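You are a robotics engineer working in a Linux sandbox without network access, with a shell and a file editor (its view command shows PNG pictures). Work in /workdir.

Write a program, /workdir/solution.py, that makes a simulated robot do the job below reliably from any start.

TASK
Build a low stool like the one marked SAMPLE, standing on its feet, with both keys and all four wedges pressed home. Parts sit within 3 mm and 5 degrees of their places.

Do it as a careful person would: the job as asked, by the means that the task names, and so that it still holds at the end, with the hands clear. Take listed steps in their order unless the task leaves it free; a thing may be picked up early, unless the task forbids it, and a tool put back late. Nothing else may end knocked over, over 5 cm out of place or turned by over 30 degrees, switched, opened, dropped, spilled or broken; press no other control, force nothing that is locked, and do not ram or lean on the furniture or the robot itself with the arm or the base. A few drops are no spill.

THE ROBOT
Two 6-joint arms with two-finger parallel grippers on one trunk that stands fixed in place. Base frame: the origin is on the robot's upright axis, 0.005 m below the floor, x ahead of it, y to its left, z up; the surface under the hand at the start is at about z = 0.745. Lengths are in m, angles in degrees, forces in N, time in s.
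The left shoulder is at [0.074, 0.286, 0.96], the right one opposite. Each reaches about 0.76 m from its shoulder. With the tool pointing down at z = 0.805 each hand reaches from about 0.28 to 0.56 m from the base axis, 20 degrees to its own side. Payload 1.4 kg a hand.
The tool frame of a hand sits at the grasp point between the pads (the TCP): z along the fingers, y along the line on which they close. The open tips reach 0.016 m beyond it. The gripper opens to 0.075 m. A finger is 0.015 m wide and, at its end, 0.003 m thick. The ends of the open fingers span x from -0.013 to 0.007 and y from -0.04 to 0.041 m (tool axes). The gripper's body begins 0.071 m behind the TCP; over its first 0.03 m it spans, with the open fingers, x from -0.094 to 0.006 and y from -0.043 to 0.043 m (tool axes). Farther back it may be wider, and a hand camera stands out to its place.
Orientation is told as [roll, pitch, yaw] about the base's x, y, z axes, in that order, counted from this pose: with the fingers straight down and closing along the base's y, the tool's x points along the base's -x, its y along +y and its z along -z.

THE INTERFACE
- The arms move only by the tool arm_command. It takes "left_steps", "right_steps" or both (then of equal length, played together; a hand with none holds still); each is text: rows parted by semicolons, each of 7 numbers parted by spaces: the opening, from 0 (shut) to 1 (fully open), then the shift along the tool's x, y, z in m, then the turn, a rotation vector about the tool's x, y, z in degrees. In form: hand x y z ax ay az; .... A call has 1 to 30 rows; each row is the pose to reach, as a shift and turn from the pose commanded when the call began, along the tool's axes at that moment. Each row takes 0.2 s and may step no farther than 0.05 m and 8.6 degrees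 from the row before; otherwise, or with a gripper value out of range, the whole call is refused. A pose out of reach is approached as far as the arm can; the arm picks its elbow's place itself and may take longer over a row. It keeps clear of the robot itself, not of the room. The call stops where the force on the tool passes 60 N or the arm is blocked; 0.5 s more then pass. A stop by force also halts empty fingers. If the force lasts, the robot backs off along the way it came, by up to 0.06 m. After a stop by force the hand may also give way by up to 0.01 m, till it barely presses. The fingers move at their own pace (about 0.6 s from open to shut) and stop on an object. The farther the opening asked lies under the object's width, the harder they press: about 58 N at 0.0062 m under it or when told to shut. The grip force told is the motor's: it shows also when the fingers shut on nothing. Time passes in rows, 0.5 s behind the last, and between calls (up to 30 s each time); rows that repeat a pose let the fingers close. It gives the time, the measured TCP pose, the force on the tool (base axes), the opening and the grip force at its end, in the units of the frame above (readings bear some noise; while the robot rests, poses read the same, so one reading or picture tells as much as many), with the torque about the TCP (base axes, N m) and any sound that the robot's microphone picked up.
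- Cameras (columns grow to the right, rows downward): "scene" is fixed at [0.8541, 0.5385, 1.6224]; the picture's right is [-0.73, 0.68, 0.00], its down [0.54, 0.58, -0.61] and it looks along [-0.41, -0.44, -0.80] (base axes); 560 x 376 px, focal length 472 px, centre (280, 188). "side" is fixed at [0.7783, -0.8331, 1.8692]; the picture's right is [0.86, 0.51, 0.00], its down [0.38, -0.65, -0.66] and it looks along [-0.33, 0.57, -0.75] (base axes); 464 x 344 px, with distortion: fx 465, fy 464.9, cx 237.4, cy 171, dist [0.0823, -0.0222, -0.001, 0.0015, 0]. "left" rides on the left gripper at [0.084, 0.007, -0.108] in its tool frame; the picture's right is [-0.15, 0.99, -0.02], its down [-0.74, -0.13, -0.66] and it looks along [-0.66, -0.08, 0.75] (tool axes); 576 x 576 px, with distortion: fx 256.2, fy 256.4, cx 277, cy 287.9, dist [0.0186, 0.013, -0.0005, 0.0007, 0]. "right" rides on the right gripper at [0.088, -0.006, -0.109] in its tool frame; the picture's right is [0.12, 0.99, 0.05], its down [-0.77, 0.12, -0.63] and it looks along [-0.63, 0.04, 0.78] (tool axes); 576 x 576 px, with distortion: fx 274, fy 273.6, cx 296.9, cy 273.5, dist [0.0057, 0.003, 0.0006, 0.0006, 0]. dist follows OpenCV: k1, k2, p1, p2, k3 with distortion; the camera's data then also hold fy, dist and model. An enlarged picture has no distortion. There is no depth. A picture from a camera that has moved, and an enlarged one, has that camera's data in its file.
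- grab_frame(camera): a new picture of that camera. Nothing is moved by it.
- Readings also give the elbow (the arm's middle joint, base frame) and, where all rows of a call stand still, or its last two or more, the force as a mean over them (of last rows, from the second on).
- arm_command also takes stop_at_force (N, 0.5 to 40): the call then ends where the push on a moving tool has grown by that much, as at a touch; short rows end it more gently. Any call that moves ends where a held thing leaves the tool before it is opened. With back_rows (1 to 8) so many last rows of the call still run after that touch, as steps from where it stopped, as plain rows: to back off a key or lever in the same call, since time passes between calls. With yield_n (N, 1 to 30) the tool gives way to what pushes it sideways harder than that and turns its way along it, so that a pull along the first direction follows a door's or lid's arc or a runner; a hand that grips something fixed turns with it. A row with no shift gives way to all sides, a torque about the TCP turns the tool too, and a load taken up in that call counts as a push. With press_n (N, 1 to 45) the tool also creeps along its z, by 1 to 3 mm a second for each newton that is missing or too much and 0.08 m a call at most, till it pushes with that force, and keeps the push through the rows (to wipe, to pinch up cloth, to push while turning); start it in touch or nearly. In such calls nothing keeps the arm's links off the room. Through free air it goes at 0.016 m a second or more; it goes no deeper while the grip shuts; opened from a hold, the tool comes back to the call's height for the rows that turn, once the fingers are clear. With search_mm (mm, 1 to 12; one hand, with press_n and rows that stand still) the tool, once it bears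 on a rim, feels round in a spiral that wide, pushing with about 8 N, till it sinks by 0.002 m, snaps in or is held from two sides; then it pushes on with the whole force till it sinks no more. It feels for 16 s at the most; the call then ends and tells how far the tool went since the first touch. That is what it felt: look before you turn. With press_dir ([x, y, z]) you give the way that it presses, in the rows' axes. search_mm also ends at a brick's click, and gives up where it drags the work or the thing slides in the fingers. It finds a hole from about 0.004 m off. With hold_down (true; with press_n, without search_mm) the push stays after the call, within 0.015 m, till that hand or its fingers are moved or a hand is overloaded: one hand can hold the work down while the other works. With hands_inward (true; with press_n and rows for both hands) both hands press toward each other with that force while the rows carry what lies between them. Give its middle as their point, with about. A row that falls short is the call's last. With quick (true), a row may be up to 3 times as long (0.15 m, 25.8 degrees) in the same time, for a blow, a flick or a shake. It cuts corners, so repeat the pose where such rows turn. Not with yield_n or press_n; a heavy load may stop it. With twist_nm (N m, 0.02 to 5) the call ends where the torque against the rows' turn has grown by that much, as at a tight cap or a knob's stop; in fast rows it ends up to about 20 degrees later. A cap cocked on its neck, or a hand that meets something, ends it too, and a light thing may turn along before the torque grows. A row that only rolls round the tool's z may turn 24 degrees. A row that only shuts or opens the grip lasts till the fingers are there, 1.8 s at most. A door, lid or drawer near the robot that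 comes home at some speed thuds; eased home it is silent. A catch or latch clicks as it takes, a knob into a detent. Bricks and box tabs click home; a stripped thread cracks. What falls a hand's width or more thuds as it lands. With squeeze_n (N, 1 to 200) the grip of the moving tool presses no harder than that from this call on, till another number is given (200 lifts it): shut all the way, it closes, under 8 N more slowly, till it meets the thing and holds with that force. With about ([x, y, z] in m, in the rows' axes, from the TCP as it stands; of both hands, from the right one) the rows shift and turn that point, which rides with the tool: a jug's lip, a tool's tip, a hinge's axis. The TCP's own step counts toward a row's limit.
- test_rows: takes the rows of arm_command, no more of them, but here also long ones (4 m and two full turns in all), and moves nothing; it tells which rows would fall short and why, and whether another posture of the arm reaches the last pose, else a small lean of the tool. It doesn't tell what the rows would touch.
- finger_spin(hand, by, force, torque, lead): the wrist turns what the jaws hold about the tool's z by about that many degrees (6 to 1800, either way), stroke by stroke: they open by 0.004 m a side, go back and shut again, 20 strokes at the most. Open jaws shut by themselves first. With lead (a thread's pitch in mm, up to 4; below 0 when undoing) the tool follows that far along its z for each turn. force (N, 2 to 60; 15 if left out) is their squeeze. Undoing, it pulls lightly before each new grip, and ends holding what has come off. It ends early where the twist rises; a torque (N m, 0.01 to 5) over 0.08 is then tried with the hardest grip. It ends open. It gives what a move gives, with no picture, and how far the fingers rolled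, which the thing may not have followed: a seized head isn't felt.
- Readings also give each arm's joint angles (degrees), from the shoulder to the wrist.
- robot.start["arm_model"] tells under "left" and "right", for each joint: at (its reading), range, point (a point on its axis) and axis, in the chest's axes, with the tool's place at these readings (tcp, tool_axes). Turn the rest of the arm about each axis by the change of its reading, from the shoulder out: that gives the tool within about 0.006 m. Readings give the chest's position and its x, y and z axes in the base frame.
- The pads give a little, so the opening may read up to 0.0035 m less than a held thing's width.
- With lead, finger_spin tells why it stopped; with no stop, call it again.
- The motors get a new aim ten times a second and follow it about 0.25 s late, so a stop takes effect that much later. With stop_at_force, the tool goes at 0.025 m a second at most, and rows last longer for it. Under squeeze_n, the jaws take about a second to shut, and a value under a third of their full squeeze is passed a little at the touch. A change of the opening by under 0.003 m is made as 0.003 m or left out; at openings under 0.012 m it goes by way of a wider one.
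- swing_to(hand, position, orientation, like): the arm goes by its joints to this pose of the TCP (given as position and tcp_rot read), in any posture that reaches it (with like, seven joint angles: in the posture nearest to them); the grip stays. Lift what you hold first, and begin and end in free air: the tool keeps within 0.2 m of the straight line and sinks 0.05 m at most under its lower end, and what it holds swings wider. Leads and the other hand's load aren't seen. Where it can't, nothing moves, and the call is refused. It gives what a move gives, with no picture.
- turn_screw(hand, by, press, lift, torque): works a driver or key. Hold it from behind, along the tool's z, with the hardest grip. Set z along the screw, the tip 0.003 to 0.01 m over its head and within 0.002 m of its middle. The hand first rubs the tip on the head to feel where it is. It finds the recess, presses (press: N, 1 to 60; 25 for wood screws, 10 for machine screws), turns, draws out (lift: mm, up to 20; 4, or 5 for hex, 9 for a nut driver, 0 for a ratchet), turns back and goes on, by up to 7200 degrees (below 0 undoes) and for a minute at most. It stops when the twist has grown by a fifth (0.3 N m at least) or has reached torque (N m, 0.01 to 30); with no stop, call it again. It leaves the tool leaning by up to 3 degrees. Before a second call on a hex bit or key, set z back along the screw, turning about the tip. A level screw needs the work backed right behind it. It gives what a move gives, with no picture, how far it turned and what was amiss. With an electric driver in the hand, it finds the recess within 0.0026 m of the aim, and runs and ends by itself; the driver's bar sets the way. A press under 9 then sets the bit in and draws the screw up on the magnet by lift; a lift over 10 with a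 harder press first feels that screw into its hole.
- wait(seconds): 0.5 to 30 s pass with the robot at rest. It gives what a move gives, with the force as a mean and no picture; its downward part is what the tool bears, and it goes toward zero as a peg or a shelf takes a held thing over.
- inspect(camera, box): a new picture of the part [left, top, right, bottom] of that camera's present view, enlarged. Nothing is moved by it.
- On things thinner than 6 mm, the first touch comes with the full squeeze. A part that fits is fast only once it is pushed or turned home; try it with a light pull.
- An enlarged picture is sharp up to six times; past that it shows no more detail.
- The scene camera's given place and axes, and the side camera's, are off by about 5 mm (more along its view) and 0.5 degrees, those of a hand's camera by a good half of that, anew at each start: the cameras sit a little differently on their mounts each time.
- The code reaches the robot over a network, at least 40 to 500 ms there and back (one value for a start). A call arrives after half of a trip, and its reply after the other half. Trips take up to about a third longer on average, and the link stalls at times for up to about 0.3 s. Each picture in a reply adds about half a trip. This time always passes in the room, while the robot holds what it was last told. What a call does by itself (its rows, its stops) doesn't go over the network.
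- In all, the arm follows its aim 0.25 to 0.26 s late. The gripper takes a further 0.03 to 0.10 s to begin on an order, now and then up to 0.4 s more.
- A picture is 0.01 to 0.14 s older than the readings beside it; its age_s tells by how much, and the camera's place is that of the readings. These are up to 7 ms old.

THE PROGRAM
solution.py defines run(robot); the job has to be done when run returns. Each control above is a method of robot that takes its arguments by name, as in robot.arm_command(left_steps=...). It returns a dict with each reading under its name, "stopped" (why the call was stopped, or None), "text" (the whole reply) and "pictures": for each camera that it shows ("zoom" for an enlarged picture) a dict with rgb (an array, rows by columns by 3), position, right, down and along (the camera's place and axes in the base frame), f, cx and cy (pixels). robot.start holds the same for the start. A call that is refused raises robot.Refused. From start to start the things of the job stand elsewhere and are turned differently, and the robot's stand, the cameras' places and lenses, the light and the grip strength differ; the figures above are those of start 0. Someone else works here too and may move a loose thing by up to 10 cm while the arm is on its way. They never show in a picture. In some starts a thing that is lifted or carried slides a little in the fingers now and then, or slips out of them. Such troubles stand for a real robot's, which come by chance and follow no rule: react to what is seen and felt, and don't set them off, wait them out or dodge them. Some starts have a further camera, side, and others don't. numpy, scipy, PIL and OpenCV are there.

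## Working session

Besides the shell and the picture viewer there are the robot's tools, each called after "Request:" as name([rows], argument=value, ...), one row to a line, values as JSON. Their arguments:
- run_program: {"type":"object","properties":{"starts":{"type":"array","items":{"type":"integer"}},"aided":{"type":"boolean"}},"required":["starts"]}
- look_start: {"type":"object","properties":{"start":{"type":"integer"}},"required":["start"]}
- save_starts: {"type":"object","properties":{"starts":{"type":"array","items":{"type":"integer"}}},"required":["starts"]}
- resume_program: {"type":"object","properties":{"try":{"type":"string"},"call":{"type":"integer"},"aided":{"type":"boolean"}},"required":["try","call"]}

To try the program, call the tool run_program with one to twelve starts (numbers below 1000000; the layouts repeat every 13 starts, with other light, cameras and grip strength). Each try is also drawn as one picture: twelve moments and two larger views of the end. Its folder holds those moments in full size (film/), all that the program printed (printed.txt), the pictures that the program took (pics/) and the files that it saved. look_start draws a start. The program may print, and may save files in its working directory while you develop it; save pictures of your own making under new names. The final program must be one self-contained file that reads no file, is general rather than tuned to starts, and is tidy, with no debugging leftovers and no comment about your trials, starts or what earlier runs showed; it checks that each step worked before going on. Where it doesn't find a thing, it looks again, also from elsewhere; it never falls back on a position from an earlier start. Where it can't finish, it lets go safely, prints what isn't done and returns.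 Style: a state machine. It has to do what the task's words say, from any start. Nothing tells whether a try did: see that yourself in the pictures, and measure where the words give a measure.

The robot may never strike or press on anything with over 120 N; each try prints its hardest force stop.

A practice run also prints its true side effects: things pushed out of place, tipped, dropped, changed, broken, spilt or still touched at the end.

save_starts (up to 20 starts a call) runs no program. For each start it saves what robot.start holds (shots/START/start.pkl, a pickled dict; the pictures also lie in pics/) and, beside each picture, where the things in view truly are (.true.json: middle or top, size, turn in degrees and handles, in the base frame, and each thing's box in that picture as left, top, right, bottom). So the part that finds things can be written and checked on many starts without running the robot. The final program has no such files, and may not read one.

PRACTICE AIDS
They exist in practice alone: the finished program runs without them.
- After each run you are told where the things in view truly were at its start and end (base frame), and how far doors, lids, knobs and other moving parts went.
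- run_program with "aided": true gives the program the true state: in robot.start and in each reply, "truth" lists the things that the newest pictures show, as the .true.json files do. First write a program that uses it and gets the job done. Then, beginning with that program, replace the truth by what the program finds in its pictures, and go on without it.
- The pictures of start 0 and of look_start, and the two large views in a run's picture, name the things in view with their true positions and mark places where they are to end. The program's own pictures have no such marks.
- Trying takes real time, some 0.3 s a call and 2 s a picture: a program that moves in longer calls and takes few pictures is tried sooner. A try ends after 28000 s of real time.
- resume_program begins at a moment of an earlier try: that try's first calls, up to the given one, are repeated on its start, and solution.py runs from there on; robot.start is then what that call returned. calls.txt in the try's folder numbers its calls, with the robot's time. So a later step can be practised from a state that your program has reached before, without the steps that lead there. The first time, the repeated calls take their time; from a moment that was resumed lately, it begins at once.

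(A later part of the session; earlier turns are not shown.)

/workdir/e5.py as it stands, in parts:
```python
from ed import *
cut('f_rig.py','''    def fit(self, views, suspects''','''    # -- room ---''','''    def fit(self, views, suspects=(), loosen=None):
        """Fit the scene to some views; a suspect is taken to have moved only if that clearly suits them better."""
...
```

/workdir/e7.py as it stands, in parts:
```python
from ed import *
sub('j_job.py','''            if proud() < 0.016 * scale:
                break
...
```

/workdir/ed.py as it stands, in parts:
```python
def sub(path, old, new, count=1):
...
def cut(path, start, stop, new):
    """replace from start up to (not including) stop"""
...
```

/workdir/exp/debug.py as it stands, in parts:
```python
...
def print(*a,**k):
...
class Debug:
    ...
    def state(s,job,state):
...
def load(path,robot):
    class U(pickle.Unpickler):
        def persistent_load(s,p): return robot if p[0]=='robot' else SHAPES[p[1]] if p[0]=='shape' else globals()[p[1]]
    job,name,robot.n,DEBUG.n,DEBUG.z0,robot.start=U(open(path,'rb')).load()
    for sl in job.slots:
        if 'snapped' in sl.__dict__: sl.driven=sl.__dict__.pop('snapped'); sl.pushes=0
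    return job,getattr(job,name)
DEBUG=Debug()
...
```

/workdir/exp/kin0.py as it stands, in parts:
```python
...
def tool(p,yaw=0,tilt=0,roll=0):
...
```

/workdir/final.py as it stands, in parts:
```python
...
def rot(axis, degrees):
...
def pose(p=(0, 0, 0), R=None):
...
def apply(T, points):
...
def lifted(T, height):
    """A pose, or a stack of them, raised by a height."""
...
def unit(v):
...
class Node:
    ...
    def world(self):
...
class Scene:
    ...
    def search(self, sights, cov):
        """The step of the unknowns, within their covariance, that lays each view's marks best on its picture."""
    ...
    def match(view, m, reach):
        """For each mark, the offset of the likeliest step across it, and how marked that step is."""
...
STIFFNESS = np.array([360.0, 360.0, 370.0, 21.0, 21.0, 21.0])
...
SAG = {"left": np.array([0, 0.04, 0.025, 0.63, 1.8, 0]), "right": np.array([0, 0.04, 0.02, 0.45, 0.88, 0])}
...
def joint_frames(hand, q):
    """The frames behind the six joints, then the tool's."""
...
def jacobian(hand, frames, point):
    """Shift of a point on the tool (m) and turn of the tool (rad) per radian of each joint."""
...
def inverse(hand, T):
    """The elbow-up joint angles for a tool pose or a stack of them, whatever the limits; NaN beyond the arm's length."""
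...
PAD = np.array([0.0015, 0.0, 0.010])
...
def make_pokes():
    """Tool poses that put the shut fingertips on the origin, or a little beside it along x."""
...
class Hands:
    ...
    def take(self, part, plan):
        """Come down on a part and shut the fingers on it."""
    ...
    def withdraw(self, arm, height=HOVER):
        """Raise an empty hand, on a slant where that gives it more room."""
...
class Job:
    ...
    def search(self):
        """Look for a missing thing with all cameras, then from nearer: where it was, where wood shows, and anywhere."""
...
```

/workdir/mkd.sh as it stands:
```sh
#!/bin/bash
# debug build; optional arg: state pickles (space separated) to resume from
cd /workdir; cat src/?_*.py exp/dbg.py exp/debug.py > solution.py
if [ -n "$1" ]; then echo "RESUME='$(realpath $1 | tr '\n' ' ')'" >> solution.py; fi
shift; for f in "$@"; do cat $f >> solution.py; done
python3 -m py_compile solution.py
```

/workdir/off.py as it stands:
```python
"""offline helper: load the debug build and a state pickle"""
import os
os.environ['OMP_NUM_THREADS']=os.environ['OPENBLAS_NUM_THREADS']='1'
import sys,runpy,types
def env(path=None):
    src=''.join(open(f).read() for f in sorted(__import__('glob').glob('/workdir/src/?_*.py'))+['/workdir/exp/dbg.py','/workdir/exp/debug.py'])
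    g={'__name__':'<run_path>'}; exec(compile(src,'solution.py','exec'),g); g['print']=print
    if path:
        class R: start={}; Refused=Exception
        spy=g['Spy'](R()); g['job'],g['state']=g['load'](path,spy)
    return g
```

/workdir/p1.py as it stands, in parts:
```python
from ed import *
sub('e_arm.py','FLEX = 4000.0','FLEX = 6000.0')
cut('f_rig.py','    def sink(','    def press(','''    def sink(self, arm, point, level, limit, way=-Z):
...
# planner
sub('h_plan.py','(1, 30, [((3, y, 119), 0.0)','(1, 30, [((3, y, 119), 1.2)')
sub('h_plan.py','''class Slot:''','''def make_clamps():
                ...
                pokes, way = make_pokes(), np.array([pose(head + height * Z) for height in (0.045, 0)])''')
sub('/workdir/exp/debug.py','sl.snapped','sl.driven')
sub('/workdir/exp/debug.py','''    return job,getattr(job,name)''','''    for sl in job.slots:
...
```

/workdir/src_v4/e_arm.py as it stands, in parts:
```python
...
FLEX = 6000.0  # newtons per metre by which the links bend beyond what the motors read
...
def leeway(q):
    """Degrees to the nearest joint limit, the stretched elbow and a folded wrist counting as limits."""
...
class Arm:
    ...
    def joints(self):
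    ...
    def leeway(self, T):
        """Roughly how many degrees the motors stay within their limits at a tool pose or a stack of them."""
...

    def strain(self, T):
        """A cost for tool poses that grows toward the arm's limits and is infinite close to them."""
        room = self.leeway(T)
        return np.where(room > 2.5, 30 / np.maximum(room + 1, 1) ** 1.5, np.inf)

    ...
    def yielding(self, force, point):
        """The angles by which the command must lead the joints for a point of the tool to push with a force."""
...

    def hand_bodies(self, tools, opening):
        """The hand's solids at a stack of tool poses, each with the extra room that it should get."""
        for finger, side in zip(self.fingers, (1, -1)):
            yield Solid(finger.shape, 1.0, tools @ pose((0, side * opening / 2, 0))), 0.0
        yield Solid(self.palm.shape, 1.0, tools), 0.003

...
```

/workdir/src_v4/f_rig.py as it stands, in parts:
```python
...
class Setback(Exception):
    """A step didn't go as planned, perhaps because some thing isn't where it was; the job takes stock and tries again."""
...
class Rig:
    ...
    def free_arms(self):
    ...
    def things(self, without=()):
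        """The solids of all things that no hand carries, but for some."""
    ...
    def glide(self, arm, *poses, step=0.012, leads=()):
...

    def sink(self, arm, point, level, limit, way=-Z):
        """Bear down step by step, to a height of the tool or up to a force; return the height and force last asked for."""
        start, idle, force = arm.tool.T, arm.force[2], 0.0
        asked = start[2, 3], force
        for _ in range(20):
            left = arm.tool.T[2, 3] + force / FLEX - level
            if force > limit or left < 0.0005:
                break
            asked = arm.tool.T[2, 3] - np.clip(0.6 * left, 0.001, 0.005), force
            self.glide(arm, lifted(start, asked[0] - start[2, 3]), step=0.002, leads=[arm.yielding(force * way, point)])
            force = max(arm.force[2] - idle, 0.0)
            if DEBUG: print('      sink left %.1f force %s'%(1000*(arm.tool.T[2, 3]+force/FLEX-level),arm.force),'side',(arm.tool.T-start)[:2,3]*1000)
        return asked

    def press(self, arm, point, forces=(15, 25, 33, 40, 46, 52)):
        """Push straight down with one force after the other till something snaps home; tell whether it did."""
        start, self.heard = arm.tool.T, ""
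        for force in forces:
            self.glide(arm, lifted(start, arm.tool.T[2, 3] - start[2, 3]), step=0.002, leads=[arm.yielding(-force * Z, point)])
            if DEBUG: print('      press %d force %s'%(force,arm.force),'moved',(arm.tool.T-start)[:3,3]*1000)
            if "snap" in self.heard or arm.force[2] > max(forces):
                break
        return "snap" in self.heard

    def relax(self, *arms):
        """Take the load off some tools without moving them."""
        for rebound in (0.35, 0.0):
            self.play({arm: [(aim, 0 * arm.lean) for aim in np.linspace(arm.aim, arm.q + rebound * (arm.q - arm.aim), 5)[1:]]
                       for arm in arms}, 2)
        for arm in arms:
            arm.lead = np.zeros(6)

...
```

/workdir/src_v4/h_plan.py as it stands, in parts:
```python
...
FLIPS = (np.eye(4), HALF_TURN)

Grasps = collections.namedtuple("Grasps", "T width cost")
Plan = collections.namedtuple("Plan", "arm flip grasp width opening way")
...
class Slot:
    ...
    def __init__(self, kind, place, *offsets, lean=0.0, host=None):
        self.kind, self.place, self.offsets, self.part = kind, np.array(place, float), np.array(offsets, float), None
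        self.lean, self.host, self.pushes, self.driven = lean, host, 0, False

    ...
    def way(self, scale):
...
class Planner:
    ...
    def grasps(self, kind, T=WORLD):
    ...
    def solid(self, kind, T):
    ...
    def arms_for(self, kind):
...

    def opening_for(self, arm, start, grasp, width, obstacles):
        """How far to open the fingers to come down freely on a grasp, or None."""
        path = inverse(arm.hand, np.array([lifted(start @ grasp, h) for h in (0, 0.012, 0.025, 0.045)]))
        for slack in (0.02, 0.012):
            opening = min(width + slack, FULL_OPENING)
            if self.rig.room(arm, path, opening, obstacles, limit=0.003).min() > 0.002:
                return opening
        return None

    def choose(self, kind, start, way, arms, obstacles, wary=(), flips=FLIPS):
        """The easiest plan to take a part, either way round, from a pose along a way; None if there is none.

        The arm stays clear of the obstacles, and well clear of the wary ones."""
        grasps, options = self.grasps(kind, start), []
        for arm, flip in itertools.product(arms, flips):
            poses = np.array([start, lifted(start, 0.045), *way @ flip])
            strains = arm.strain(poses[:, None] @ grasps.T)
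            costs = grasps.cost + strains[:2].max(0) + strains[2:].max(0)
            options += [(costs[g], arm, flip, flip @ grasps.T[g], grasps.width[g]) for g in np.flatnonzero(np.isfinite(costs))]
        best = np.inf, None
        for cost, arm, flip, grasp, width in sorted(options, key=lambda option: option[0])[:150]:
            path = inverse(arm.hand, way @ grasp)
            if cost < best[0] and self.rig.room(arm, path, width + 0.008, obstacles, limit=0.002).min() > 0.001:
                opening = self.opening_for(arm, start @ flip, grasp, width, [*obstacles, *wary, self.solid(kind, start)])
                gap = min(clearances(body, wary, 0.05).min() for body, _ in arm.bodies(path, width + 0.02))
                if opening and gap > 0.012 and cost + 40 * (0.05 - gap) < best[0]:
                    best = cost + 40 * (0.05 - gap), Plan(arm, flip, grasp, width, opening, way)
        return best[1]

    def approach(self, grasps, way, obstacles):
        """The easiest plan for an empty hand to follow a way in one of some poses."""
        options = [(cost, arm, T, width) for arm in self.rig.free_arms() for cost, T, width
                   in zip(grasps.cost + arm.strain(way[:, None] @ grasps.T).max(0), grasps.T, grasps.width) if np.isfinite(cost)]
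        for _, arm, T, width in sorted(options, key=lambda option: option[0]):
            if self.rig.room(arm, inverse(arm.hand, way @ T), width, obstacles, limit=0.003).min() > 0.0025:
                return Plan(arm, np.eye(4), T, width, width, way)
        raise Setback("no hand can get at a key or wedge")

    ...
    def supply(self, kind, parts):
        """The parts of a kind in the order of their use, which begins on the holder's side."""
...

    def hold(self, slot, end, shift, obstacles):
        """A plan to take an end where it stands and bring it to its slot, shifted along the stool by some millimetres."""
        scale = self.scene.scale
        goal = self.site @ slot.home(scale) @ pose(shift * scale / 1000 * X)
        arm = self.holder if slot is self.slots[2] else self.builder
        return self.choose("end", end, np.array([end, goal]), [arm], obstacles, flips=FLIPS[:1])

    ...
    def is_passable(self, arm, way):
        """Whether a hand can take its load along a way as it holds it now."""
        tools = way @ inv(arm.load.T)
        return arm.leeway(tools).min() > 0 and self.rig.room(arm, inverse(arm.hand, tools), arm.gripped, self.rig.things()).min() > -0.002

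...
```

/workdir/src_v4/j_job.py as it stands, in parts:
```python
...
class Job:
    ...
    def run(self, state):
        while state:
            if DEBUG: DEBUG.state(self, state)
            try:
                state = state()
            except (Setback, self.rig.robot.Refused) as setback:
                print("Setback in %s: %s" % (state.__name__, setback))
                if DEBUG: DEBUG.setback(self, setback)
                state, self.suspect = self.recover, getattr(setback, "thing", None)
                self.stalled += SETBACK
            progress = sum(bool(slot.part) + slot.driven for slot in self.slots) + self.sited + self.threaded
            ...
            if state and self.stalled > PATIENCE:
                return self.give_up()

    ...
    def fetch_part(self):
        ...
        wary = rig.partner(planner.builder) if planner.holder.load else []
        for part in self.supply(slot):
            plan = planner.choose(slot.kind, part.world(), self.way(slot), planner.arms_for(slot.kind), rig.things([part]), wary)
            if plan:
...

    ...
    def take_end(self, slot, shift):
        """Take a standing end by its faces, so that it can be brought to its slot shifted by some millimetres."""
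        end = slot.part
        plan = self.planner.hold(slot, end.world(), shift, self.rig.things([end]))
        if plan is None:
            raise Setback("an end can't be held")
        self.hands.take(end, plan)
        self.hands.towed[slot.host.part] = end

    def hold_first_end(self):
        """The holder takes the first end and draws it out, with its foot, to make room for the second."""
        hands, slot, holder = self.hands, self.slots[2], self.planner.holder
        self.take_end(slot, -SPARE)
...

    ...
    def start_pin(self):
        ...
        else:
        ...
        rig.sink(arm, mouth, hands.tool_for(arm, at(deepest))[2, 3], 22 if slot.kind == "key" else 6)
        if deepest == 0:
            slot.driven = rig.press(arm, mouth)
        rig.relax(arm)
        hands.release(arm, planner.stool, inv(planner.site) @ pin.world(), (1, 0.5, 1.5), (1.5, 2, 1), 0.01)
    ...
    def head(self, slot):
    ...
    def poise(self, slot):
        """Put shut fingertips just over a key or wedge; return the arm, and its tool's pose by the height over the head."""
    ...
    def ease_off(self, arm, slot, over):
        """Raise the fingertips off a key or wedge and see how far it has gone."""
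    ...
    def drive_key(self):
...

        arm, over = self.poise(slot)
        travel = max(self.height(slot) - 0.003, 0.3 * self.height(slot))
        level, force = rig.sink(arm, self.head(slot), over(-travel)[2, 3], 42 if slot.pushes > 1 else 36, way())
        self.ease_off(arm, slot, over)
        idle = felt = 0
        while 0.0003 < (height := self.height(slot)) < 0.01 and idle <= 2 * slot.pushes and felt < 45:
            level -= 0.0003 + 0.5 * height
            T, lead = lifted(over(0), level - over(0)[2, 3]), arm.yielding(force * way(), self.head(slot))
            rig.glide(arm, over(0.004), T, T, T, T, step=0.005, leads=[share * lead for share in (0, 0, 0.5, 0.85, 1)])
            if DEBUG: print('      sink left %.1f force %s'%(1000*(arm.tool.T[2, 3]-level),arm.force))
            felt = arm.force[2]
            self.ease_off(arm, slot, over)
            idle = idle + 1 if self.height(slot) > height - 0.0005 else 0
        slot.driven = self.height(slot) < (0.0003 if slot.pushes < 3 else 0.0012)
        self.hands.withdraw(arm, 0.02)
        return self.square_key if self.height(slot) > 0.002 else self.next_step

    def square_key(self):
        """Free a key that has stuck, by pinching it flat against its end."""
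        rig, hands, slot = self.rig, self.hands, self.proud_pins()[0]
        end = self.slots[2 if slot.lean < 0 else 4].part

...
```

```bash
cd /workdir && cat > t52.py <<'EOF'
import off,numpy as np,re,glob
g=off.env(); globals().update({k:v for k,v in g.items() if not k.startswith('__')})
pk=make_pokes()
seqs=[]
for f in sorted(glob.glob('runs/04[0-3]*/log.txt')):
    cur=None; st=''
    for l in open(f):
        if l.startswith('STATE'): st=l.split()[1]; cur=None
        m=re.match(r' PLAN wedge (\w+) at \[(.*?)\] close (\w) tilt (\S+) to \[(.*?)\] (\S+)',l)
        if m and st=='drive_wedge':
            at=np.array(m[2].split(),float)
            i=min(range(len(pk.T)),key=lambda i:np.linalg.norm(apply(pk.T[i],PAD)*1000-at)+10*('xyz'[np.abs(pk.T[i][:3,1]).argmax()]!=m[3])+abs(math.degrees(math.asin(-pk.T[i][2,0]))-float(m[4])))
            p=np.array(m[5].split(),float)/1000
            T=pose(p,rot(Z,float(m[6])))@pk.T[i]
            cur=dict(f=f,hand=m[1],T=T,p=p,rows=[]); seqs.append(cur)
        m=re.search(r'press \d+ force \[(.*?)\] moved \[(.*?)\]',l)
        if m and cur: cur['rows'].append((np.array(m[1].split(),float),np.array(m[2].split(),float)))
for s in seqs:
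    if len(s['rows'])<4: continue
    q=inverse(s['hand'],s['T']); fr=joint_frames(s['hand'],q); J=jacobian(s['hand'],fr,s['p'])[:3]
    r=unit((s['p']-fr[0,:3,3])*(1,1,0)); B=np.array([r,np.cross(Z,r),Z])
    (F0,m0),(F1,m1)=s['rows'][0],s['rows'][-1]
    dF=-(F1-F0)
    pred=J@np.radians(SAG[s['hand']]*(J.T@dF))*1000
    full=J@((J.T@-Z)/STIFFNESS)*1000
    print(s['f'][5:16],s['hand'][0],q.round(),'dF',B@dF,'moved',B@(m1-m0),'sag',B@pred,'C',(B@full).round(2)*10,'J2,3,4',(B@J[:,1:4]*17.45).T[:,[0,2]].ravel())
EOF
python3 t52.py
```

```text
043_start16 l [35. 17. 99. 58. 95. 34.] dF [  4.1  -3.5 -39. ] moved [-3.  -0.1 -8.2] sag [ 2.8 -0.6 -3.5] C [-1.   1.2 -4.3] J2,3,4 [-1.1 -5.4 -5.5 -4.1 -4.6  0.2]
043_start16 l [36. 17. 99. 58. 95. 34.] dF [  3.9  -1.3 -31. ] moved [-2.8 -0.  -8.6] sag [ 2.7  1.2 -2.9] C [-1.   1.2 -4.3] J2,3,4 [-1.1 -5.4 -5.5 -4.1 -4.6  0.2]
043_start16 l [30. 29. 82. 62. 94. 29.] dF [ -3.8  -0.5 -35.2] moved [-2.6 -0.3 -9.3] sag [-3.4  1.9 -4.4] C [-0.9  1.  -5.4] J2,3,4 [-1.1 -6.4 -5.1 -4.1 -4.6  0.2]
043_start16 l [30. 29. 82. 62. 94. 29.] dF [ -1.6  -0.2 -36.8] moved [-2.4 -0.3 -9.7] sag [-1.6  2.4 -4.6] C [-0.9  1.  -5.4] J2,3,4 [-1.1 -6.4 -5.1 -4.1 -4.6  0.2]
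043_start16 r [37. 18. 98. 58. 95. 38.] dF [  5.2   2.  -40. ] moved [-3.1  1.  -8.6] sag [ 2.3 -0.7 -3.6] C [-1.1 -1.3 -4.4] J2,3,4 [-1.1 -5.5 -5.5 -4.1 -4.6  0.2]
043_start16 r [37. 18. 98. 58. 95. 38.] dF [  1.5   1.5 -36.8] moved [-3.   1.4 -8.7] sag [ 0.2 -0.8 -3.3] C [-1.1 -1.3 -4.4] J2,3,4 [-1.1 -5.5 -5.5 -4.1 -4.6  0.2]
043_start16 r [32. 29. 82. 62. 94. 32.] dF [ -3.2   1.5 -44. ] moved [ -2.3  -0.3 -10.3] sag [-2.5 -0.8 -5.2] C [-1.  -1.1 -5.4] J2,3,4 [-1.1 -6.4 -5.1 -4.2 -4.6  0.2]
043_start16 r [32. 29. 82. 62. 94. 32.] dF [ -3.4   1.7 -35. ] moved [ -3.1   1.  -10.1] sag [-2.5 -0.4 -4.1] C [-1.  -1.1 -5.4] J2,3,4 [-1.1 -6.4 -5.1 -4.2 -4.6  0.2]
043_start17 l [14. 24. 87. 54. 97. 24.] dF [ -2.2  -1.1 -36.7] moved [ -3.9   0.4 -10.5] sag [-5.6 -1.3 -5.2] C [-5.1 -0.  -6.1] J2,3,4 [-0.9 -6.6 -5.1 -4.7 -4.6 -0.3]
043_start17 l [13. 24. 87. 54. 96. 23.] dF [  2.5  -0.9 -37.8] moved [ -3.1   0.3 -11. ] sag [-2.  -1.  -4.9] C [-5.2 -0.  -6.1] J2,3,4 [-0.9 -6.6 -5.1 -4.7 -4.6 -0.3]
043_start24 r [ 36.  26.  83.  59.  79. -42.] dF [  3.8   0.1 -45.6] moved [ -3.3   0.9 -12.1] sag [-1.1 -0.1 -5.6] C [-4.5 -0.1 -6.1] J2,3,4 [-0.8 -6.7 -5.  -4.7 -4.6 -0.3]
043_start24 r [ 37.  26.  83.  59.  79. -42.] dF [  3.4  -0.3 -39.2] moved [ -3.1   0.5 -11.3] sag [-0.9 -0.2 -4.8] C [-4.5 -0.1 -6.1] J2,3,4 [-0.8 -6.7 -5.  -4.7 -4.6 -0.3]
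043_start24 r [ 31.  38.  64.  65. 101.  40.] dF [  3.4   0.6 -41.9] moved [ -2.4   0.8 -13.4] sag [-1.1  0.4 -6.3] C [-4.5  0.1 -7.2] J2,3,4 [-0.8 -7.5 -4.5 -4.7 -4.6 -0.3]
043_start24 r [ 31.  38.  64.  66. 101.  40.] dF [  5.5   0.4 -36. ] moved [ -2.9  -0.4 -13.4] sag [ 0.5  0.3 -5.3] C [-4.5  0.1 -7.2] J2,3,4 [-0.8 -7.5 -4.5 -4.7 -4.6 -0.3]
043_start24 r [ 10.   9. 105.  58.  93.  21.] dF [  1.1  -0.3 -34.3] moved [-2.7 -1.  -7.6] sag [ 0.4 -1.  -2.6] C [-0.6 -0.8 -3.7] J2,3,4 [-0.8 -4.8 -5.4 -4.1 -4.6  0.2]
043_start24 r [ 10.   9. 105.  58.  93.  21.] dF [  0.1   0.3 -32.2] moved [-2.5 -1.  -7.5] sag [-0.2 -0.7 -2.4] C [-0.6 -0.8 -3.7] J2,3,4 [-0.8 -4.8 -5.4 -4.1 -4.6  0.2]
043_start24 r [ 6. 23. 88. 62. 92. 17.] dF [ -3.3   0.2 -43.6] moved [-2.6 -0.4 -9.9] sag [-2.2 -0.8 -4.5] C [-0.6 -0.6 -4.8] J2,3,4 [-0.8 -5.9 -5.1 -4.1 -4.6  0.2]
043_start24 r [ 6. 23. 88. 62. 92. 17.] dF [  1.3   0.  -38.1] moved [-2.3  0.5 -9.7] sag [ 0.5 -0.8 -3.9] C [-0.6 -0.6 -4.8] J2,3,4 [-0.8 -5.9 -5.1 -4.1 -4.6  0.2]
```

```bash
cd /workdir && cat ed.py && cat > t53.py <<'EOF'
import numpy as np
rng=np.random.default_rng(0)
def sim(rule,thr):
    fin=[];N=[]
    for _ in range(20000):
        h=rng.normal(3.3,1.2); mu=h+rng.normal(0.7,1.5); idle=n=0
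        while h>thr and n<25:
            mu-=rule(h,idle); new=min(h,mu+rng.standard_t(6)*0.8); idle=idle+1 if new>h-0.4 else 0; h=new; n+=1
        fin.append(h);N.append(n)
    fin=np.array(fin); return 'mean %.2f P<-2 %.3f P<-2.8 %.4f strokes %.1f'%(fin.mean(),(fin<-2).mean(),(fin<-2.8).mean(),np.mean(N))
print('old',sim(lambda h,i:0.3+0.5*h,0.3))
print('a',sim(lambda h,i:min(0.5*h-0.5+0.4*i,0.8*h+0.2,4),0.35))
print('b',sim(lambda h,i:min(0.4*h-0.6+0.4*i,0.8*h+0.2,4),0.35))
print('c',sim(lambda h,i:min(0.3*h-0.6+0.4*i,0.7*h+0.2,4),0.35))
print('d',sim(lambda h,i:min(0.3*h-0.6+0.4*i,0.7*h+0.2,4),0.5))
print('e',sim(lambda h,i:h*min(0.15*(i+1),0.8),0.4))
print('f',sim(lambda h,i:(h+0.3)*min(0.2*i,0.8),0.4))
EOF
python3 t53.py
```

```text
def sub(path, old, new, count=1):
    path='/workdir/src/'+path if '/' not in path else path
    s=open(path).read(); assert old in s, (path, old[:80]); open(path,'w').write(s.replace(old,new,count))
def cut(path, start, stop, new):
    """replace from start up to (not including) stop"""
    path='/workdir/src/'+path if '/' not in path else path
    s=open(path).read(); a=s.index(start); b=s.index(stop,a) if stop else len(s)
    open(path,'w').write(s[:a]+new+s[b:])
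old mean -0.67 P<-2 0.066 P<-2.8 0.0196 strokes 2.8
a mean -0.48 P<-2 0.043 P<-2.8 0.0136 strokes 4.5
b mean -0.46 P<-2 0.042 P<-2.8 0.0130 strokes 6.0
c mean -0.46 P<-2 0.041 P<-2.8 0.0132 strokes 7.2
d mean -0.32 P<-2 0.034 P<-2.8 0.0107 strokes 6.7
e mean -0.37 P<-2 0.032 P<-2.8 0.0093 strokes 5.7
f mean -0.43 P<-2 0.042 P<-2.8 0.0117 strokes 6.6
```

```bash
cd /workdir && cat > e8.py <<'EOF'
from ed import *
sub('e_arm.py','''    def strain(self, T):
        """A cost for tool poses that grows toward the arm's limits and is infinite close to them."""
        room = self.leeway(T)
        return np.where(room > 2.5, 30''','''    def strain(self, T, least=2.5):
        """A cost for tool poses that grows toward the arm's limits and is infinite within some degrees of them."""
        room = self.leeway(T)
        return np.where(room > least, 30''')
sub('e_arm.py','''    def hand_bodies(self''','''    def bearing(self, T, force, point):
        """The pose and lead with which a point of the tool yields to a force upward only, from a pose."""
        lead = self.yielding(force, point)
        return lifted(T, -jacobian(self.hand, joint_frames(self.hand, self.joints()), point)[2] @ np.radians(lead)), lead

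    def hand_bodies(self''')
cut('f_rig.py','    def sink(','    def relax(','''    def sink(self, arm, point, level, limit, way=-Z):
        """Bear down step by step, to a height of the tool or up to a force; return the height asked for and the force."""
        start, idle = arm.tool.T, arm.force[2]
        asked, force, rise = start[2, 3], 0.0, 0.0
        for _ in range(40):
            left = arm.tool.T[2, 3] + force / FLEX - level
            if force > limit or left < 0.0005:
                break
            asked -= np.clip(0.3 * left, 0.001, 0.004)
            T, lead = arm.bearing(lifted(start, asked - start[2, 3]), (force + 0.7 * max(rise, 0)) * way, point)
            self.glide(arm, T, step=0.002, leads=[lead])
            rise = max(arm.force[2] - idle, 0.0) - force
            force += rise
            if DEBUG: print('      sink left %.1f force %s'%(1000*(arm.tool.T[2, 3]+force/FLEX-level),arm.force),'side',(arm.tool.T-start)[:2,3]*1000)
        return asked, force

    def press(self, arm, point, forces=(15, 25, 33, 40, 46, 52)):
        """Push straight down with one force after the other till something has snapped home; tell whether it has."""
        start = arm.tool.T
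        for force in forces:
            if "snap" in self.heard or arm.force[2] > max(forces):
                break
            self.glide(arm, lifted(start, arm.tool.T[2, 3] - start[2, 3]), step=0.002, leads=[arm.yielding(-force * Z, point)])
            if DEBUG: print('      press %d force %s'%(force,arm.force),'moved',(arm.tool.T-start)[:3,3]*1000)
        return "snap" in self.heard

''')
sub('j_job.py','''            if DEBUG: DEBUG.state(self, state)
            try:''','''            if DEBUG: DEBUG.state(self, state)
            self.rig.heard = ""
            try:''')
sub('j_job.py','''        if deepest == 0:
            slot.driven = rig.press(arm, mouth)
''','''        slot.driven = rig.press(arm, mouth) if deepest == 0 else "snap" in rig.heard
''')
cut('j_job.py','''        arm, over = self.poise(slot)
        travel =''','    def square_key','''        arm, over = self.poise(slot)
        travel = max(self.height(slot) - 0.0035, 0.3 * self.height(slot))
        level, force = rig.sink(arm, self.head(slot), over(-travel)[2, 3], 40, way())
        self.ease_off(arm, slot, over)
        slot.limit, idle = max(slot.limit, force) + 8, 0
        for _ in range(25):
            height = self.height(slot)
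            if height < 0.0004 or force > (48 if height < 0.002 else min(slot.limit, 48 if height < 0.012 else 40)):
                break
            level -= 0.0001 + min(height * min(0.2 + 0.2 * idle, 0.8), 0.004)
            T, lead = arm.bearing(lifted(over(0), level - over(0)[2, 3]), force * way(), self.head(slot))
            rig.glide(arm, over(0.004), T, T, T, T, step=0.005, leads=[share * lead for share in (0, 0, 0.5, 0.85, 1)])
            if DEBUG: print('      sink left %.1f force %s'%(1000*(arm.tool.T[2, 3]-level),arm.force))
            force = max(arm.force[2], 0)
            self.ease_off(arm, slot, over)
            idle = idle + 1 if self.height(slot) > height - 0.0004 else 0
        slot.driven = self.height(slot) < 0.0004 * min(slot.pushes, 6)
        self.hands.withdraw(arm, 0.02)
        return self.next_step if slot.driven or self.height(slot) < 0.002 else self.square_key

''')
sub('h_plan.py','self.lean, self.host, self.pushes, self.driven = lean, host, 0, False','self.lean, self.host, self.pushes, self.limit, self.driven = lean, host, 0, 0.0, False')
# margins
sub('h_plan.py','''Grasps = collections.namedtuple(''','''# The degrees that the joints and the metres that the hand should have to spare: as a rule, and at a pinch.
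Margin = collections.namedtuple("Margin", "leeway room")
AMPLE, TIGHT = MARGINS = Margin(2.5, 0.001), Margin(0.5, -0.0012)

Grasps = collections.namedtuple(''')
sub('h_plan.py','def opening_for(self, arm, start, grasp, width, obstacles):','def opening_for(self, arm, start, grasp, width, obstacles, margin):')
sub('h_plan.py','''            if self.rig.room(arm, path, opening, obstacles, limit=0.003).min() > 0.002:
                return opening''','''            if self.rig.room(arm, path, opening, obstacles, limit=0.003).min() > 0.0015 + margin.room / 2:
                return opening''')
sub('h_plan.py','wary=(), flips=FLIPS):','wary=(), margin=AMPLE, flips=FLIPS):')
sub('h_plan.py','strains = arm.strain(poses[:, None] @ grasps.T)','strains = arm.strain(poses[:, None] @ grasps.T, margin.leeway)')
sub('h_plan.py','''obstacles, limit=0.002).min() > 0.001:
                opening = self.opening_for(arm, start @ flip, grasp, width, [*obstacles, *wary, self.solid(kind, start)])''','''obstacles, limit=0.002).min() > margin.room:
                opening = self.opening_for(arm, start @ flip, grasp, width, [*obstacles, *wary, self.solid(kind, start)], margin)''')
sub('h_plan.py','if opening and gap > 0.012 and cost','if opening and gap > 0.009 + 3 * margin.room and cost')
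cut('h_plan.py','''        options = [(cost, arm, T, width) for arm in self.rig.free_arms()''','''        raise Setback("no hand can get''','''        for margin in MARGINS:
            options = [(cost + strain, arm, T, width) for arm in self.rig.free_arms() for strain, T, width, cost
                       in zip(arm.strain(way[:, None] @ grasps.T, margin.leeway).max(0), *grasps) if np.isfinite(strain)]
            for _, arm, T, width in sorted(options, key=lambda option: option[0]):
                if self.rig.room(arm, inverse(arm.hand, way @ T), width, obstacles, limit=0.003).min() > 0.0015 + margin.room:
                    return Plan(arm, np.eye(4), T, width, width, way)
''')
sub('h_plan.py','def hold(self, slot, end, shift, obstacles):','def hold(self, slot, end, shift, obstacles, margin=AMPLE):')
sub('h_plan.py','[arm], obstacles, flips=FLIPS[:1])','[arm], obstacles, (), margin, FLIPS[:1])')
sub('h_plan.py','return arm.leeway(tools).min() > 0 and self.rig.room(arm, inverse(arm.hand, tools), arm.gripped, self.rig.things()).min() > -0.002',
 'return (arm.leeway(tools).min() > -1\n                and self.rig.room(arm, inverse(arm.hand, tools), arm.gripped, self.rig.things()).min() > -0.003)')
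sub('j_job.py','''        for part in self.supply(slot):
            plan = planner.choose(slot.kind, part.world(), self.way(slot), planner.arms_for(slot.kind), rig.things([part]), wary)''','''        for margin, part in itertools.product(MARGINS, self.supply(slot)):
            plan = planner.choose(slot.kind, part.world(), self.way(slot), planner.arms_for(slot.kind), rig.things([part]), wary, margin)''')
cut('j_job.py','''        end = slot.part
        plan = self.planner.hold(''','    def hold_first_end','''        end = slot.part
        for margin in MARGINS:
            plan = self.planner.hold(slot, end.world(), shift, self.rig.things([end]), margin)
            if plan:
                self.hands.take(end, plan)
                self.hands.towed[slot.host.part] = end
                return
        raise Setback("an end can't be held")

''')
EOF
python3 e8.py && python3 - <<'EOF'
from ed import *
sub('/workdir/exp/debug.py',"        if 'snapped' in sl.__dict__: sl.driven=sl.__dict__.pop('snapped'); sl.pushes=0","        sl.__dict__.setdefault('limit',0.0)")
EOF
./mkd.sh runs/043_start15/state_249.pkl && python3 lint.py; tail -3 runs/043_start15/calls.txt; grep -n "call 249\|call 251" runs/043_start15/log.txt
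```

```text
unused var fit {'cams'}
unused global TIGHT
304 516.0 s arm_command
305 519.5 s arm_command
306 523.0 s arm_command
129:STATE next_step call 249 real 686 cpu 68 scale 0.928 floor 735.7
131:STATE fetch_part call 251 real 691 cpu 69 scale 0.928 floor 735.7
132:STATE shift_part call 251 real 691 cpu 69 scale 0.928 floor 735.7
135:STATE recover call 251 real 691 cpu 69 scale 0.928 floor 735.7
```

```bash
cd /workdir && sed -i 's/^AMPLE, TIGHT = MARGINS = /MARGINS = /; s/margin=AMPLE/margin=MARGINS[0]/' src/h_plan.py && ./mkd.sh runs/043_start15/state_249.pkl && python3 lint.py
```

```text
unused var fit {'cams'}
```

Request:
resume_program(try="043_start15", call=249, aided=true)

```text
start 15: the program ran to its end; ended at 1471 s after 682 calls; force stops 0; side effects: st end0 on the floor; st foot0 on the floor; st wedge1 on the floor; st end1 on the floor; st seat1 on the floor; st wedge2 on the floor; picture: runs/044_start15/film.png
truly, at the start (base frame, m): stool stretcher middle [0.605, 0.14, 0.758], turned -99.0 degrees; stool end middle [0.622, -0.1, 0.81], turned -83.0 degrees; stool foot middle [0.477, 0.062, 0.748], turned 9.0 degrees; seat board middle [0.53, 0.407, 0.746], turned 35.0 degrees; tusk key middle [0.495, -0.144, 0.771], turned -83.0 degrees; stool end middle [0.631, -0.173, 0.81], turned -83.0 degrees; stool foot middle [0.385, 0.656, 0.748], turned -111.0 degrees; seat board middle [0.493, 0.553, 0.746], turned 12.0 degrees; tusk key middle [0.501, -0.2, 0.771], turned -83.0 degrees; tenon wedge middle [0.439, -0.107, 0.761], turned -83.0 degrees; tenon wedge middle [0.444, -0.152, 0.761], turned -83.0 degrees; tenon wedge middle [0.45, -0.196, 0.761], turned -83.0 degrees; tenon wedge middle [0.455, -0.24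, 0.761], turned -83.0 degrees
truly, at the end (base frame, m): stool stretcher middle [0.278, -0.288, 0.093], turned -43.0 degrees; stool end middle [0.342, -0.349, 0.091], turned 137.0 degrees; stool foot middle [-0.42, -0.492, 0.019], turned 107.0 degrees; seat board middle [0.233, -0.33, 0.028], turned 134.0 degrees; stool end middle [0.213, -0.228, 0.091], turned 136.0 degrees; stool foot middle [0.385, -0.065, 0.748], turned 15.0 degrees; seat board middle [0.428, -0.198, 0.049], turned 91.0 degrees; tenon wedge middle [0.301, -0.391, 0.04], turned 136.0 degrees; tenon wedge middle [0.34, -0.349, 0.014], turned 137.0 degrees; tenon wedge middle [0.212, -0.227, 0.014], turned -44.0 degrees; tenon wedge middle [0.172, -0.268, 0.04], turned 135.0 degrees
!! [674] stopped in row 6 (right hand): the held thing left the tool; the commanded pose is now the ['start_pin', 'carry', 'go'] ['wedge']
!! lost wedge [679]
!! found wedge moved 276 turned 107 up [ -0.  -99.7   8.2] low 0 [720]
!! [818] stopped in row 3 (right hand): the arm was blocked; the commanded pose is now the measured ['start_pin', 'press', 'glide'] ['wedge']
!! [839] the end isn't where it should be ['start_pin', 'line_up', 'watch'] ['wedge']
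!! [855] the wedge isn't where it should be ['start_pin', 'carry', 'examine'] ['wedge']
!! [866] there is no place to put the wedge down ['park', 'parking'] ['wedge']
!! [876] there is no place to put the wedge down ['park', 'parking'] ['wedge']
!! [886] there is no place to put the wedge down ['park', 'parking'] ['wedge']
!! [896] there is no place to put the wedge down ['park', 'parking'] ['wedge']
!! [906] there is no place to put the wedge down ['park', 'parking'] ['wedge']
!! [916] there is no place to put the wedge down ['park', 'parking'] ['wedge']
!! [926] there is no place to put the wedge down ['park', 'parking'] ['wedge']
Not done; not built in: wedge; not in its place: foot.
```

View /workdir/runs/044_start15/film.png

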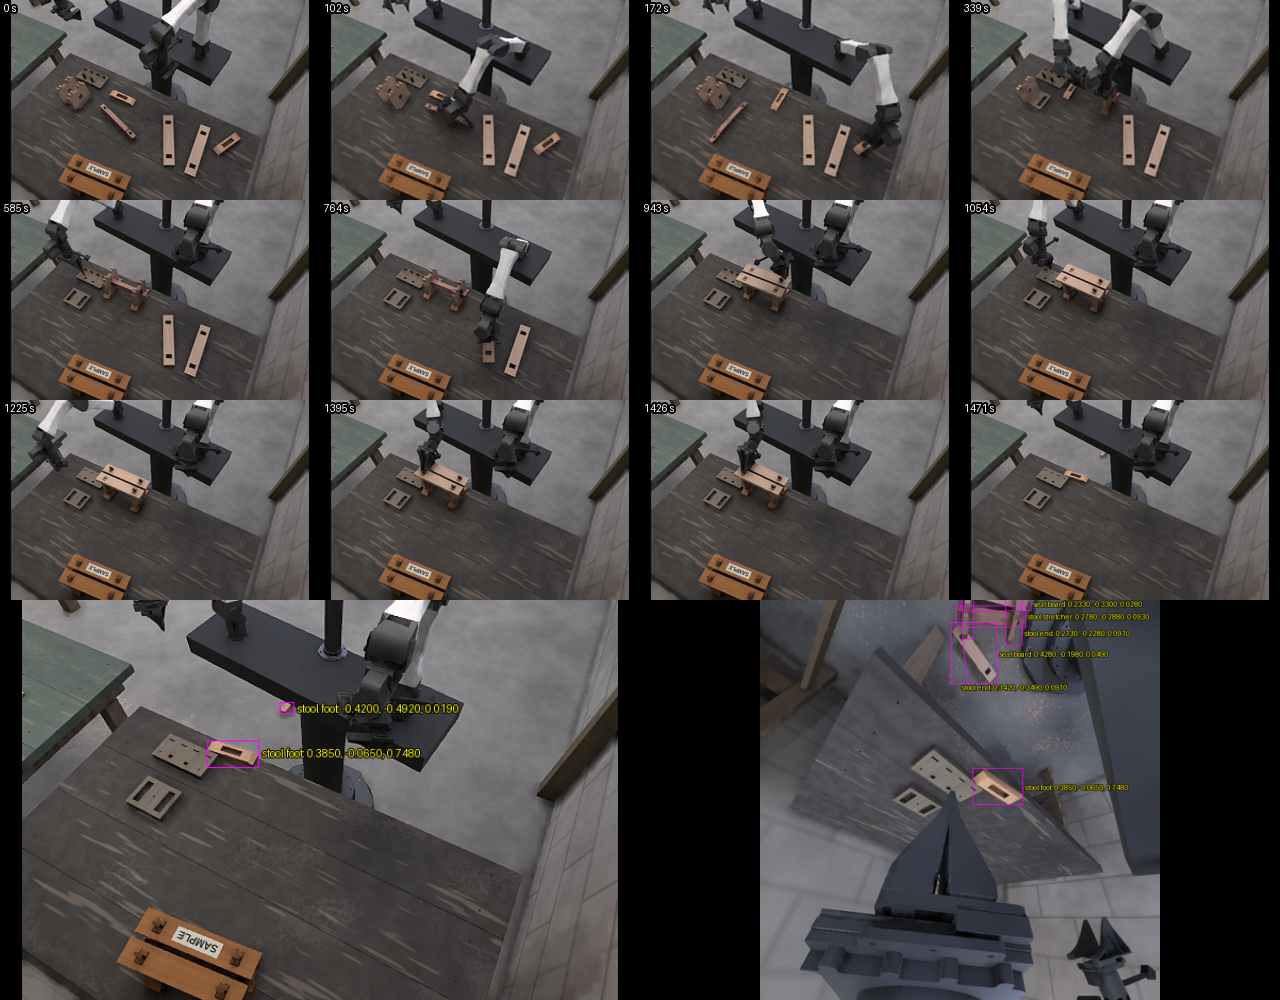

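```bash
cd /workdir && python3 kf.py 044_start15 | cut -c1-300; awk '/STATE next_step call 7[2-9]/{c=1} c' runs/044_start15/log.txt | head -75 | cut -c1-200
```

```text
== 044_start15

 key right close y tilt 46:  <x-0.7 z23.4 l0.>
 key left close x tilt 8: 20.7/2 17.1/3 13.1/3 8.8/3 6.6/3 5.3/4 3.4/3 2.5/3 0.6/3 -0.3/1  <x-0.1 z2.6 l-0.3>
      0.8/4  <x-0.1 z1.1 l-0.1>
      0.5/3  <x-0. z-0.4 l-0.>
 key right close y tilt 0:  <x0.5 z22.5 l-0.1>
 key right close x tilt 16: 19.2/4 17.7/2 12.6/4 9.1/4 6.4/6 4.6/2 3.2/4 2.2/0 0.7/4 -0.1/2  <x0.5 z3.5 l-0.>
      0.5/5  <x0.3 z1.4 l0.>
      0.7/5  <x0.2 z-0.3 l-0.>
      
STATE next_step call 720 real 1463 cpu 94 scale 0.928 floor 739.7
  look 157 [722] cs     low: 
STATE fetch_part call 722 real 1465 cpu 94 scale 0.928 floor 739.7
 PLAN wedge right at [ 0.  0. 26.] close x tilt 16 to [425.1 -29.  873.4] -81
  look 158 [724] R wedge 1.00/11 e[-1.4 -1.4  2.9] z8.0 t0  r:chi1/0.5mm   low: 
  look 159 [726] R wedge 0.88/17 e[-1.4 -1.4  2.9] z8.0 t0  r:chi1/0.2mm   low: 
  look 160 [732] RRc wedge 0.80/91 e[-1.1 -1.3  2.3] z52.0 t1  r:chi1/0.5mm   low: 
STATE next_step call 732 real 1483 cpu 96 scale 0.928 floor 739.6
  look 161 [734] cs     low: 
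STATE start_pin call 734 real 1486 cpu 97 scale 0.928 floor 739.6
  look 162 [738] RRc wedge 0.99/93 e[-1.  -1.3  2.8] z157.0 t1 | end 0.90/92 e[-1.7 -1.4  2.8] z6.0 t0  r:chi2/1.4mm   low: 
  look 163 [743] RRcs wedge 0.95/91 e[-0.8 -0.8  2.4] z143.0 t11 | end 0.93/163 e[-1.7 -1.3  2.9] z6.0 t0  r:chi0/0.2mm   low: 
   lined up 11 [-2.7  0.2  4.5] [-3.5 -2.8 -0.7]
   slid [ 1.7 -0.5 -6.2] [-0.6  0.7  2.4]
   straight [ 1.3 -0.5 -9.6] [-4.2 -2.9 -1.1]
  look 164 [752] RLcs end 0.87/99 e[-1.6 -1.7  2.9] z6.0 t0 | wedge 0.85/13 e[-1.1 -1.5  2. ] z134.0 t0  l:chi1/0.3mm r:chi1/0.7mm   low: 
   seen [ 0.3  0.6 -7.4] [-4.4 -3.3 -1.4]
      sink left 5.3 force [-5.  -3.7 -1. ] side [ 0.5 -0.1]
      sink left 5.0 force [1.7 1.2 1. ] side [ 0.3 -0. ]
      sink left 2.1 force [3.9 3.5 2.4] side [-0.2 -0.5]
      sink left 2.4 force [-1.9 -1.6 -1.3] side [-0.4 -0.2]
      sink left 1.5 force [-0.6 -0.4  1.4] side [-0.3 -0.3]
      sink left 1.2 force [-1.5 -0.8  1.7] side [ 0.2 -0.8]
      sink left 1.8 force [-3.7 -2.9  5.3] side [-0.2 -0.1]
      press 15 force [-3.3 -2.3 13.4] moved [-0.6  0.2 -1.7]
      press 25 force [ 0.2  0.8 21.8] moved [-1.  -1.1 -3.8]
      press 33 force [-2.  -1.1 26.2] moved [-2.9 -1.8 -8.4]
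   >> [763] heard: snap
      press 40 force [ 0.1  0.6 35. ] moved [ -3.6  -2.4 -12.8]
  look 165 [770] RRc wedge 0.97/70 e[-0.7 -1.3  2.3] z128.0 t0  r:chi1/0.4mm   low: 
   pin [-0.1  0.2  0.1] [0.3 0.3 0.1]
STATE next_step call 770 real 1615 cpu 106 scale 0.927 floor 739.5
  look 166 [772] cs     low: 
STATE fetch_part call 772 real 1617 cpu 106 scale 0.927 floor 739.5
 PLAN wedge right at [-0.  -5.5 26.4] close x tilt 85 to [487.4 -19.5 873.1] -81
  look 167 [774] R wedge 1.00/22 e[-1.2 -1.4  2.5] z-2.0 t86  r:chi2/1.1mm   low: 
  look 168 [776] R wedge 1.00/25 e[-1.3 -1.4  2.5] z-2.0 t86  r:chi2/0.7mm   low: 
  look 169 [781] RR wedge 1.00/100 e[-0.8 -2.2  3. ] z43.0 t85  r:chi0/0.3mm   low: 
STATE next_step call 781 real 1629 cpu 107 scale 0.928 floor 739.5
  look 170 [783] cs     low: 
STATE start_pin call 783 real 1631 cpu 107 scale 0.928 floor 739.5
  look 171 [788] RLcs wedge 0.91/77 e[-1.4 -1.6  2.3] z155.0 t1 | end 0.91/122 e[-1.6 -1.4  2.7] z6.0 t0  l:chi0/0.1mm r:chi2/0.5mm   low: key:0.41/32
  look 172 [793] RLcs wedge 0.96/77 e[-1.1 -1.3  2.7] z143.0 t11 | end 0.87/142 e[-1.5 -1.4  2.7] z6.0 t0  l:chi0/0.1mm r:chi1/0.6mm   low: 
   lined up 11 [-2.7 -0.4  4. ] [0.4 0.1 1.7]
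   slid [ 1.4 -0.4 -8.4] [-0.6  1.   3.2]
   straight [-0.3 -0.2 -7.9] [-1.1 -2.9  6.7]
  look 173 [803] RLcs end 0.90/152 e[-1.4 -1.2  2.9] z6.0 t1 | wedge 0.82/46 e[-0.7 -1.8  2.2] z135.0 t1  l:chi0/0.1mm r:chi1/0.6mm   low: key:0.48/27
   seen [ 0.5  0.6 -6.1] [-0.4 -0.1  1.9]
      sink left 3.2 force [-0.9 -0.2  2.2] side [ 0.2 -1.4]
      sink left 4.7 force [ 1.   1.3 -3.2] side [ 0.4 -1.1]
      sink left 1.4 force [-1.8 -2.1  2.5] side [-0.  -1.3]
      sink left 2.9 force [ 1.4  1.6 -3.2] side [ 0.5 -1.4]
      sink left 0.7 force [-2.7 -2.6  3.1] side [-0.  -0.2]
      sink left 3.4 force [ 2.6  2.7 -2. ] side [-0.7 -1.2]
      sink left 0.7 force [-2.4 -1.6  3.3] side [ 0.2 -0.3]
      sink left 2.1 force [ 1.8  1.1 -3.1] side [-0.6 -0.4]
      sink left 0.7 force [-3.  -2.7  4.3] side [ 0.7 -0.3]
      sink left 2.9 force [ 2.6  1.7 -2.8] side [-1.1 -0.6]
      sink left 0.1 force [-3.5 -3.2  5.2] side [1.9 0.6]
      press 15 force [-0.5 -0.2 10.5] moved [-1.5 -0.7 -4.4]
      press 25 force [-5.  -3.  20.1] moved [-1.7 -2.4 -9.8]
      press 33 force [-7.  -0.9 26.8] moved [ -2.4  -3.  -16.9]
   >> [818] heard: snap
   >> [818] stops so far: 1
   >> [818] stopped in row 3 (right hand): the arm was blocked; the commanded pose is now the measured one
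Setback in start_pin: stopped in row 3 (right hand): the arm was blocked; the commanded pose is now the measured one
!! [818] stopped in row 3 (right hand): the arm was blocked; the commanded pose is now the measured ['start_pin', 'press', 'glide'] ['wedge']
STATE recover call 818 real 1781 cpu 118 scale 0.927 floor 739.5
   >> [819] stops so far: 1
   >> [820] stops so far: 1
   >> [821] stops so far: 1
   >> [822] stops so far: 1
   >> [823] stops so far: 1
   MOVED wedge in right tool 0.26->0.40/31 [ 0. -0.  0.] [-0.  0. -0.] shoved
   MOVED wedge in right tool 0.40->0.70/56 [-0.1  0.   0.7] [ 0.8 -0.1 -0.2] slid_down
```

```bash
cd /workdir && awk '/STATE start_pin call 67/{c=1} c' runs/044_start15/log.txt | head -32 | cut -c1-200; grep "^67[0-9]" runs/044_start15/readings.txt | cut -c1-150
```

```text
STATE start_pin call 673 real 1399 cpu 87 scale 0.928 floor 739.7
   >> [674] heard: thud, thud
   >> [674] stopped in row 6 (right hand): the held thing left the tool; the commanded pose is now the measured one
Setback in start_pin: stopped in row 6 (right hand): the held thing left the tool; the commanded pose is now the measured one
!! [674] stopped in row 6 (right hand): the held thing left the tool; the commanded pose is now the ['start_pin', 'carry', 'go'] ['wedge']
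STATE recover call 674 real 1401 cpu 87 scale 0.928 floor 739.7
!! lost wedge [679]
STATE next_step call 680 real 1408 cpu 87 scale 0.928 floor 739.7
  look 148 [682] cs     low: 
STATE search call 682 real 1409 cpu 87 scale 0.928 floor 739.6
  look 149 [687] csLR   l:chi2/0.7mm r:chi1/0.3mm   low: 
  spots [[ 446.  -127.7  756.5]
 [ 543.3 -359.2  754.7]
 [ 529.  -372.8  754.7]
 [ 545.7 -367.3  754.7]
 [ 444.1 -397.1  739.7]]
  look 150 [691] RRs   r:chi1/0.7mm   low: 
  look 151 [697] LLRs   l:chi5/1.7mm r:chi1/0.6mm   low: 
  look 152 [702] RRs   r:chi1/0.7mm   low: 
    trial False 0.03 [ 445.9 -127.5    0.1] [ -1.3  -0.6 100. ]
  look 153 [707] RRcs   r:chi1/0.6mm   low: 
  look 154 [714] LLRcs   l:chi5/2.5mm r:chi0/0.0mm   low: 
  look 155 [720] RRcs   r:chi0/0.0mm   low: 
    trial False 0.00 [ 445.9 -127.5    0.1] [ -1.3  -0.6 100. ]
    trial True 0.89 [ 536.8 -388.9    0.6] [ 0.  99.7  8.2]
  look 156 [720] RRcs wedge 0.96/169 e[-1.3 -1.7  2.7] z-2.0 t86  r:chi0/0.2mm   low: 
!! found wedge moved 276 turned 107 up [ -0.  -99.7   8.2] low 0 [720]
STATE next_step call 720 real 1463 cpu 94 scale 0.928 floor 739.7
  look 157 [722] cs     low: 
STATE fetch_part call 722 real 1465 cpu 94 scale 0.928 floor 739.7
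 PLAN wedge right at [ 0.  0. 26.] close x tilt 16 to [425.1 -29.  873.4] -81
  look 158 [724] R wedge 1.00/11 e[-1.4 -1.4  2.9] z8.0 t0  r:chi1/0.5mm   low: 
674 arm_command rows [('r', 13)] r p[ 445.3 -123.   950.7] F[-1.3 -0.4  0.1] w0.0 g44
675 arm_command rows [('l', 6)] l p[ 293.1  340.  1018. ] F[ 0.2 -0.4 -0.2] w61.2 g0
676 arm_command rows [('l', 6)] l p[ 292.9  340.3 1017.8] F[-2.1 -1.1 -2. ] w61.2 g0
677 arm_command rows [('r', 6)] r p[ 445.3 -123.   950.7] F[-0.5 -0.3 -0.2] w0.0 g45
678 arm_command rows [('r', 6)] r p[ 445.3 -123.   950.7] F[-0.5 -0.3  0. ] w0.0 g44
679 arm_command rows [('r', 4)] r p[ 445.2 -122.9  950.8] F[-0.1 -0.1 -0. ] w31.8 g0
```

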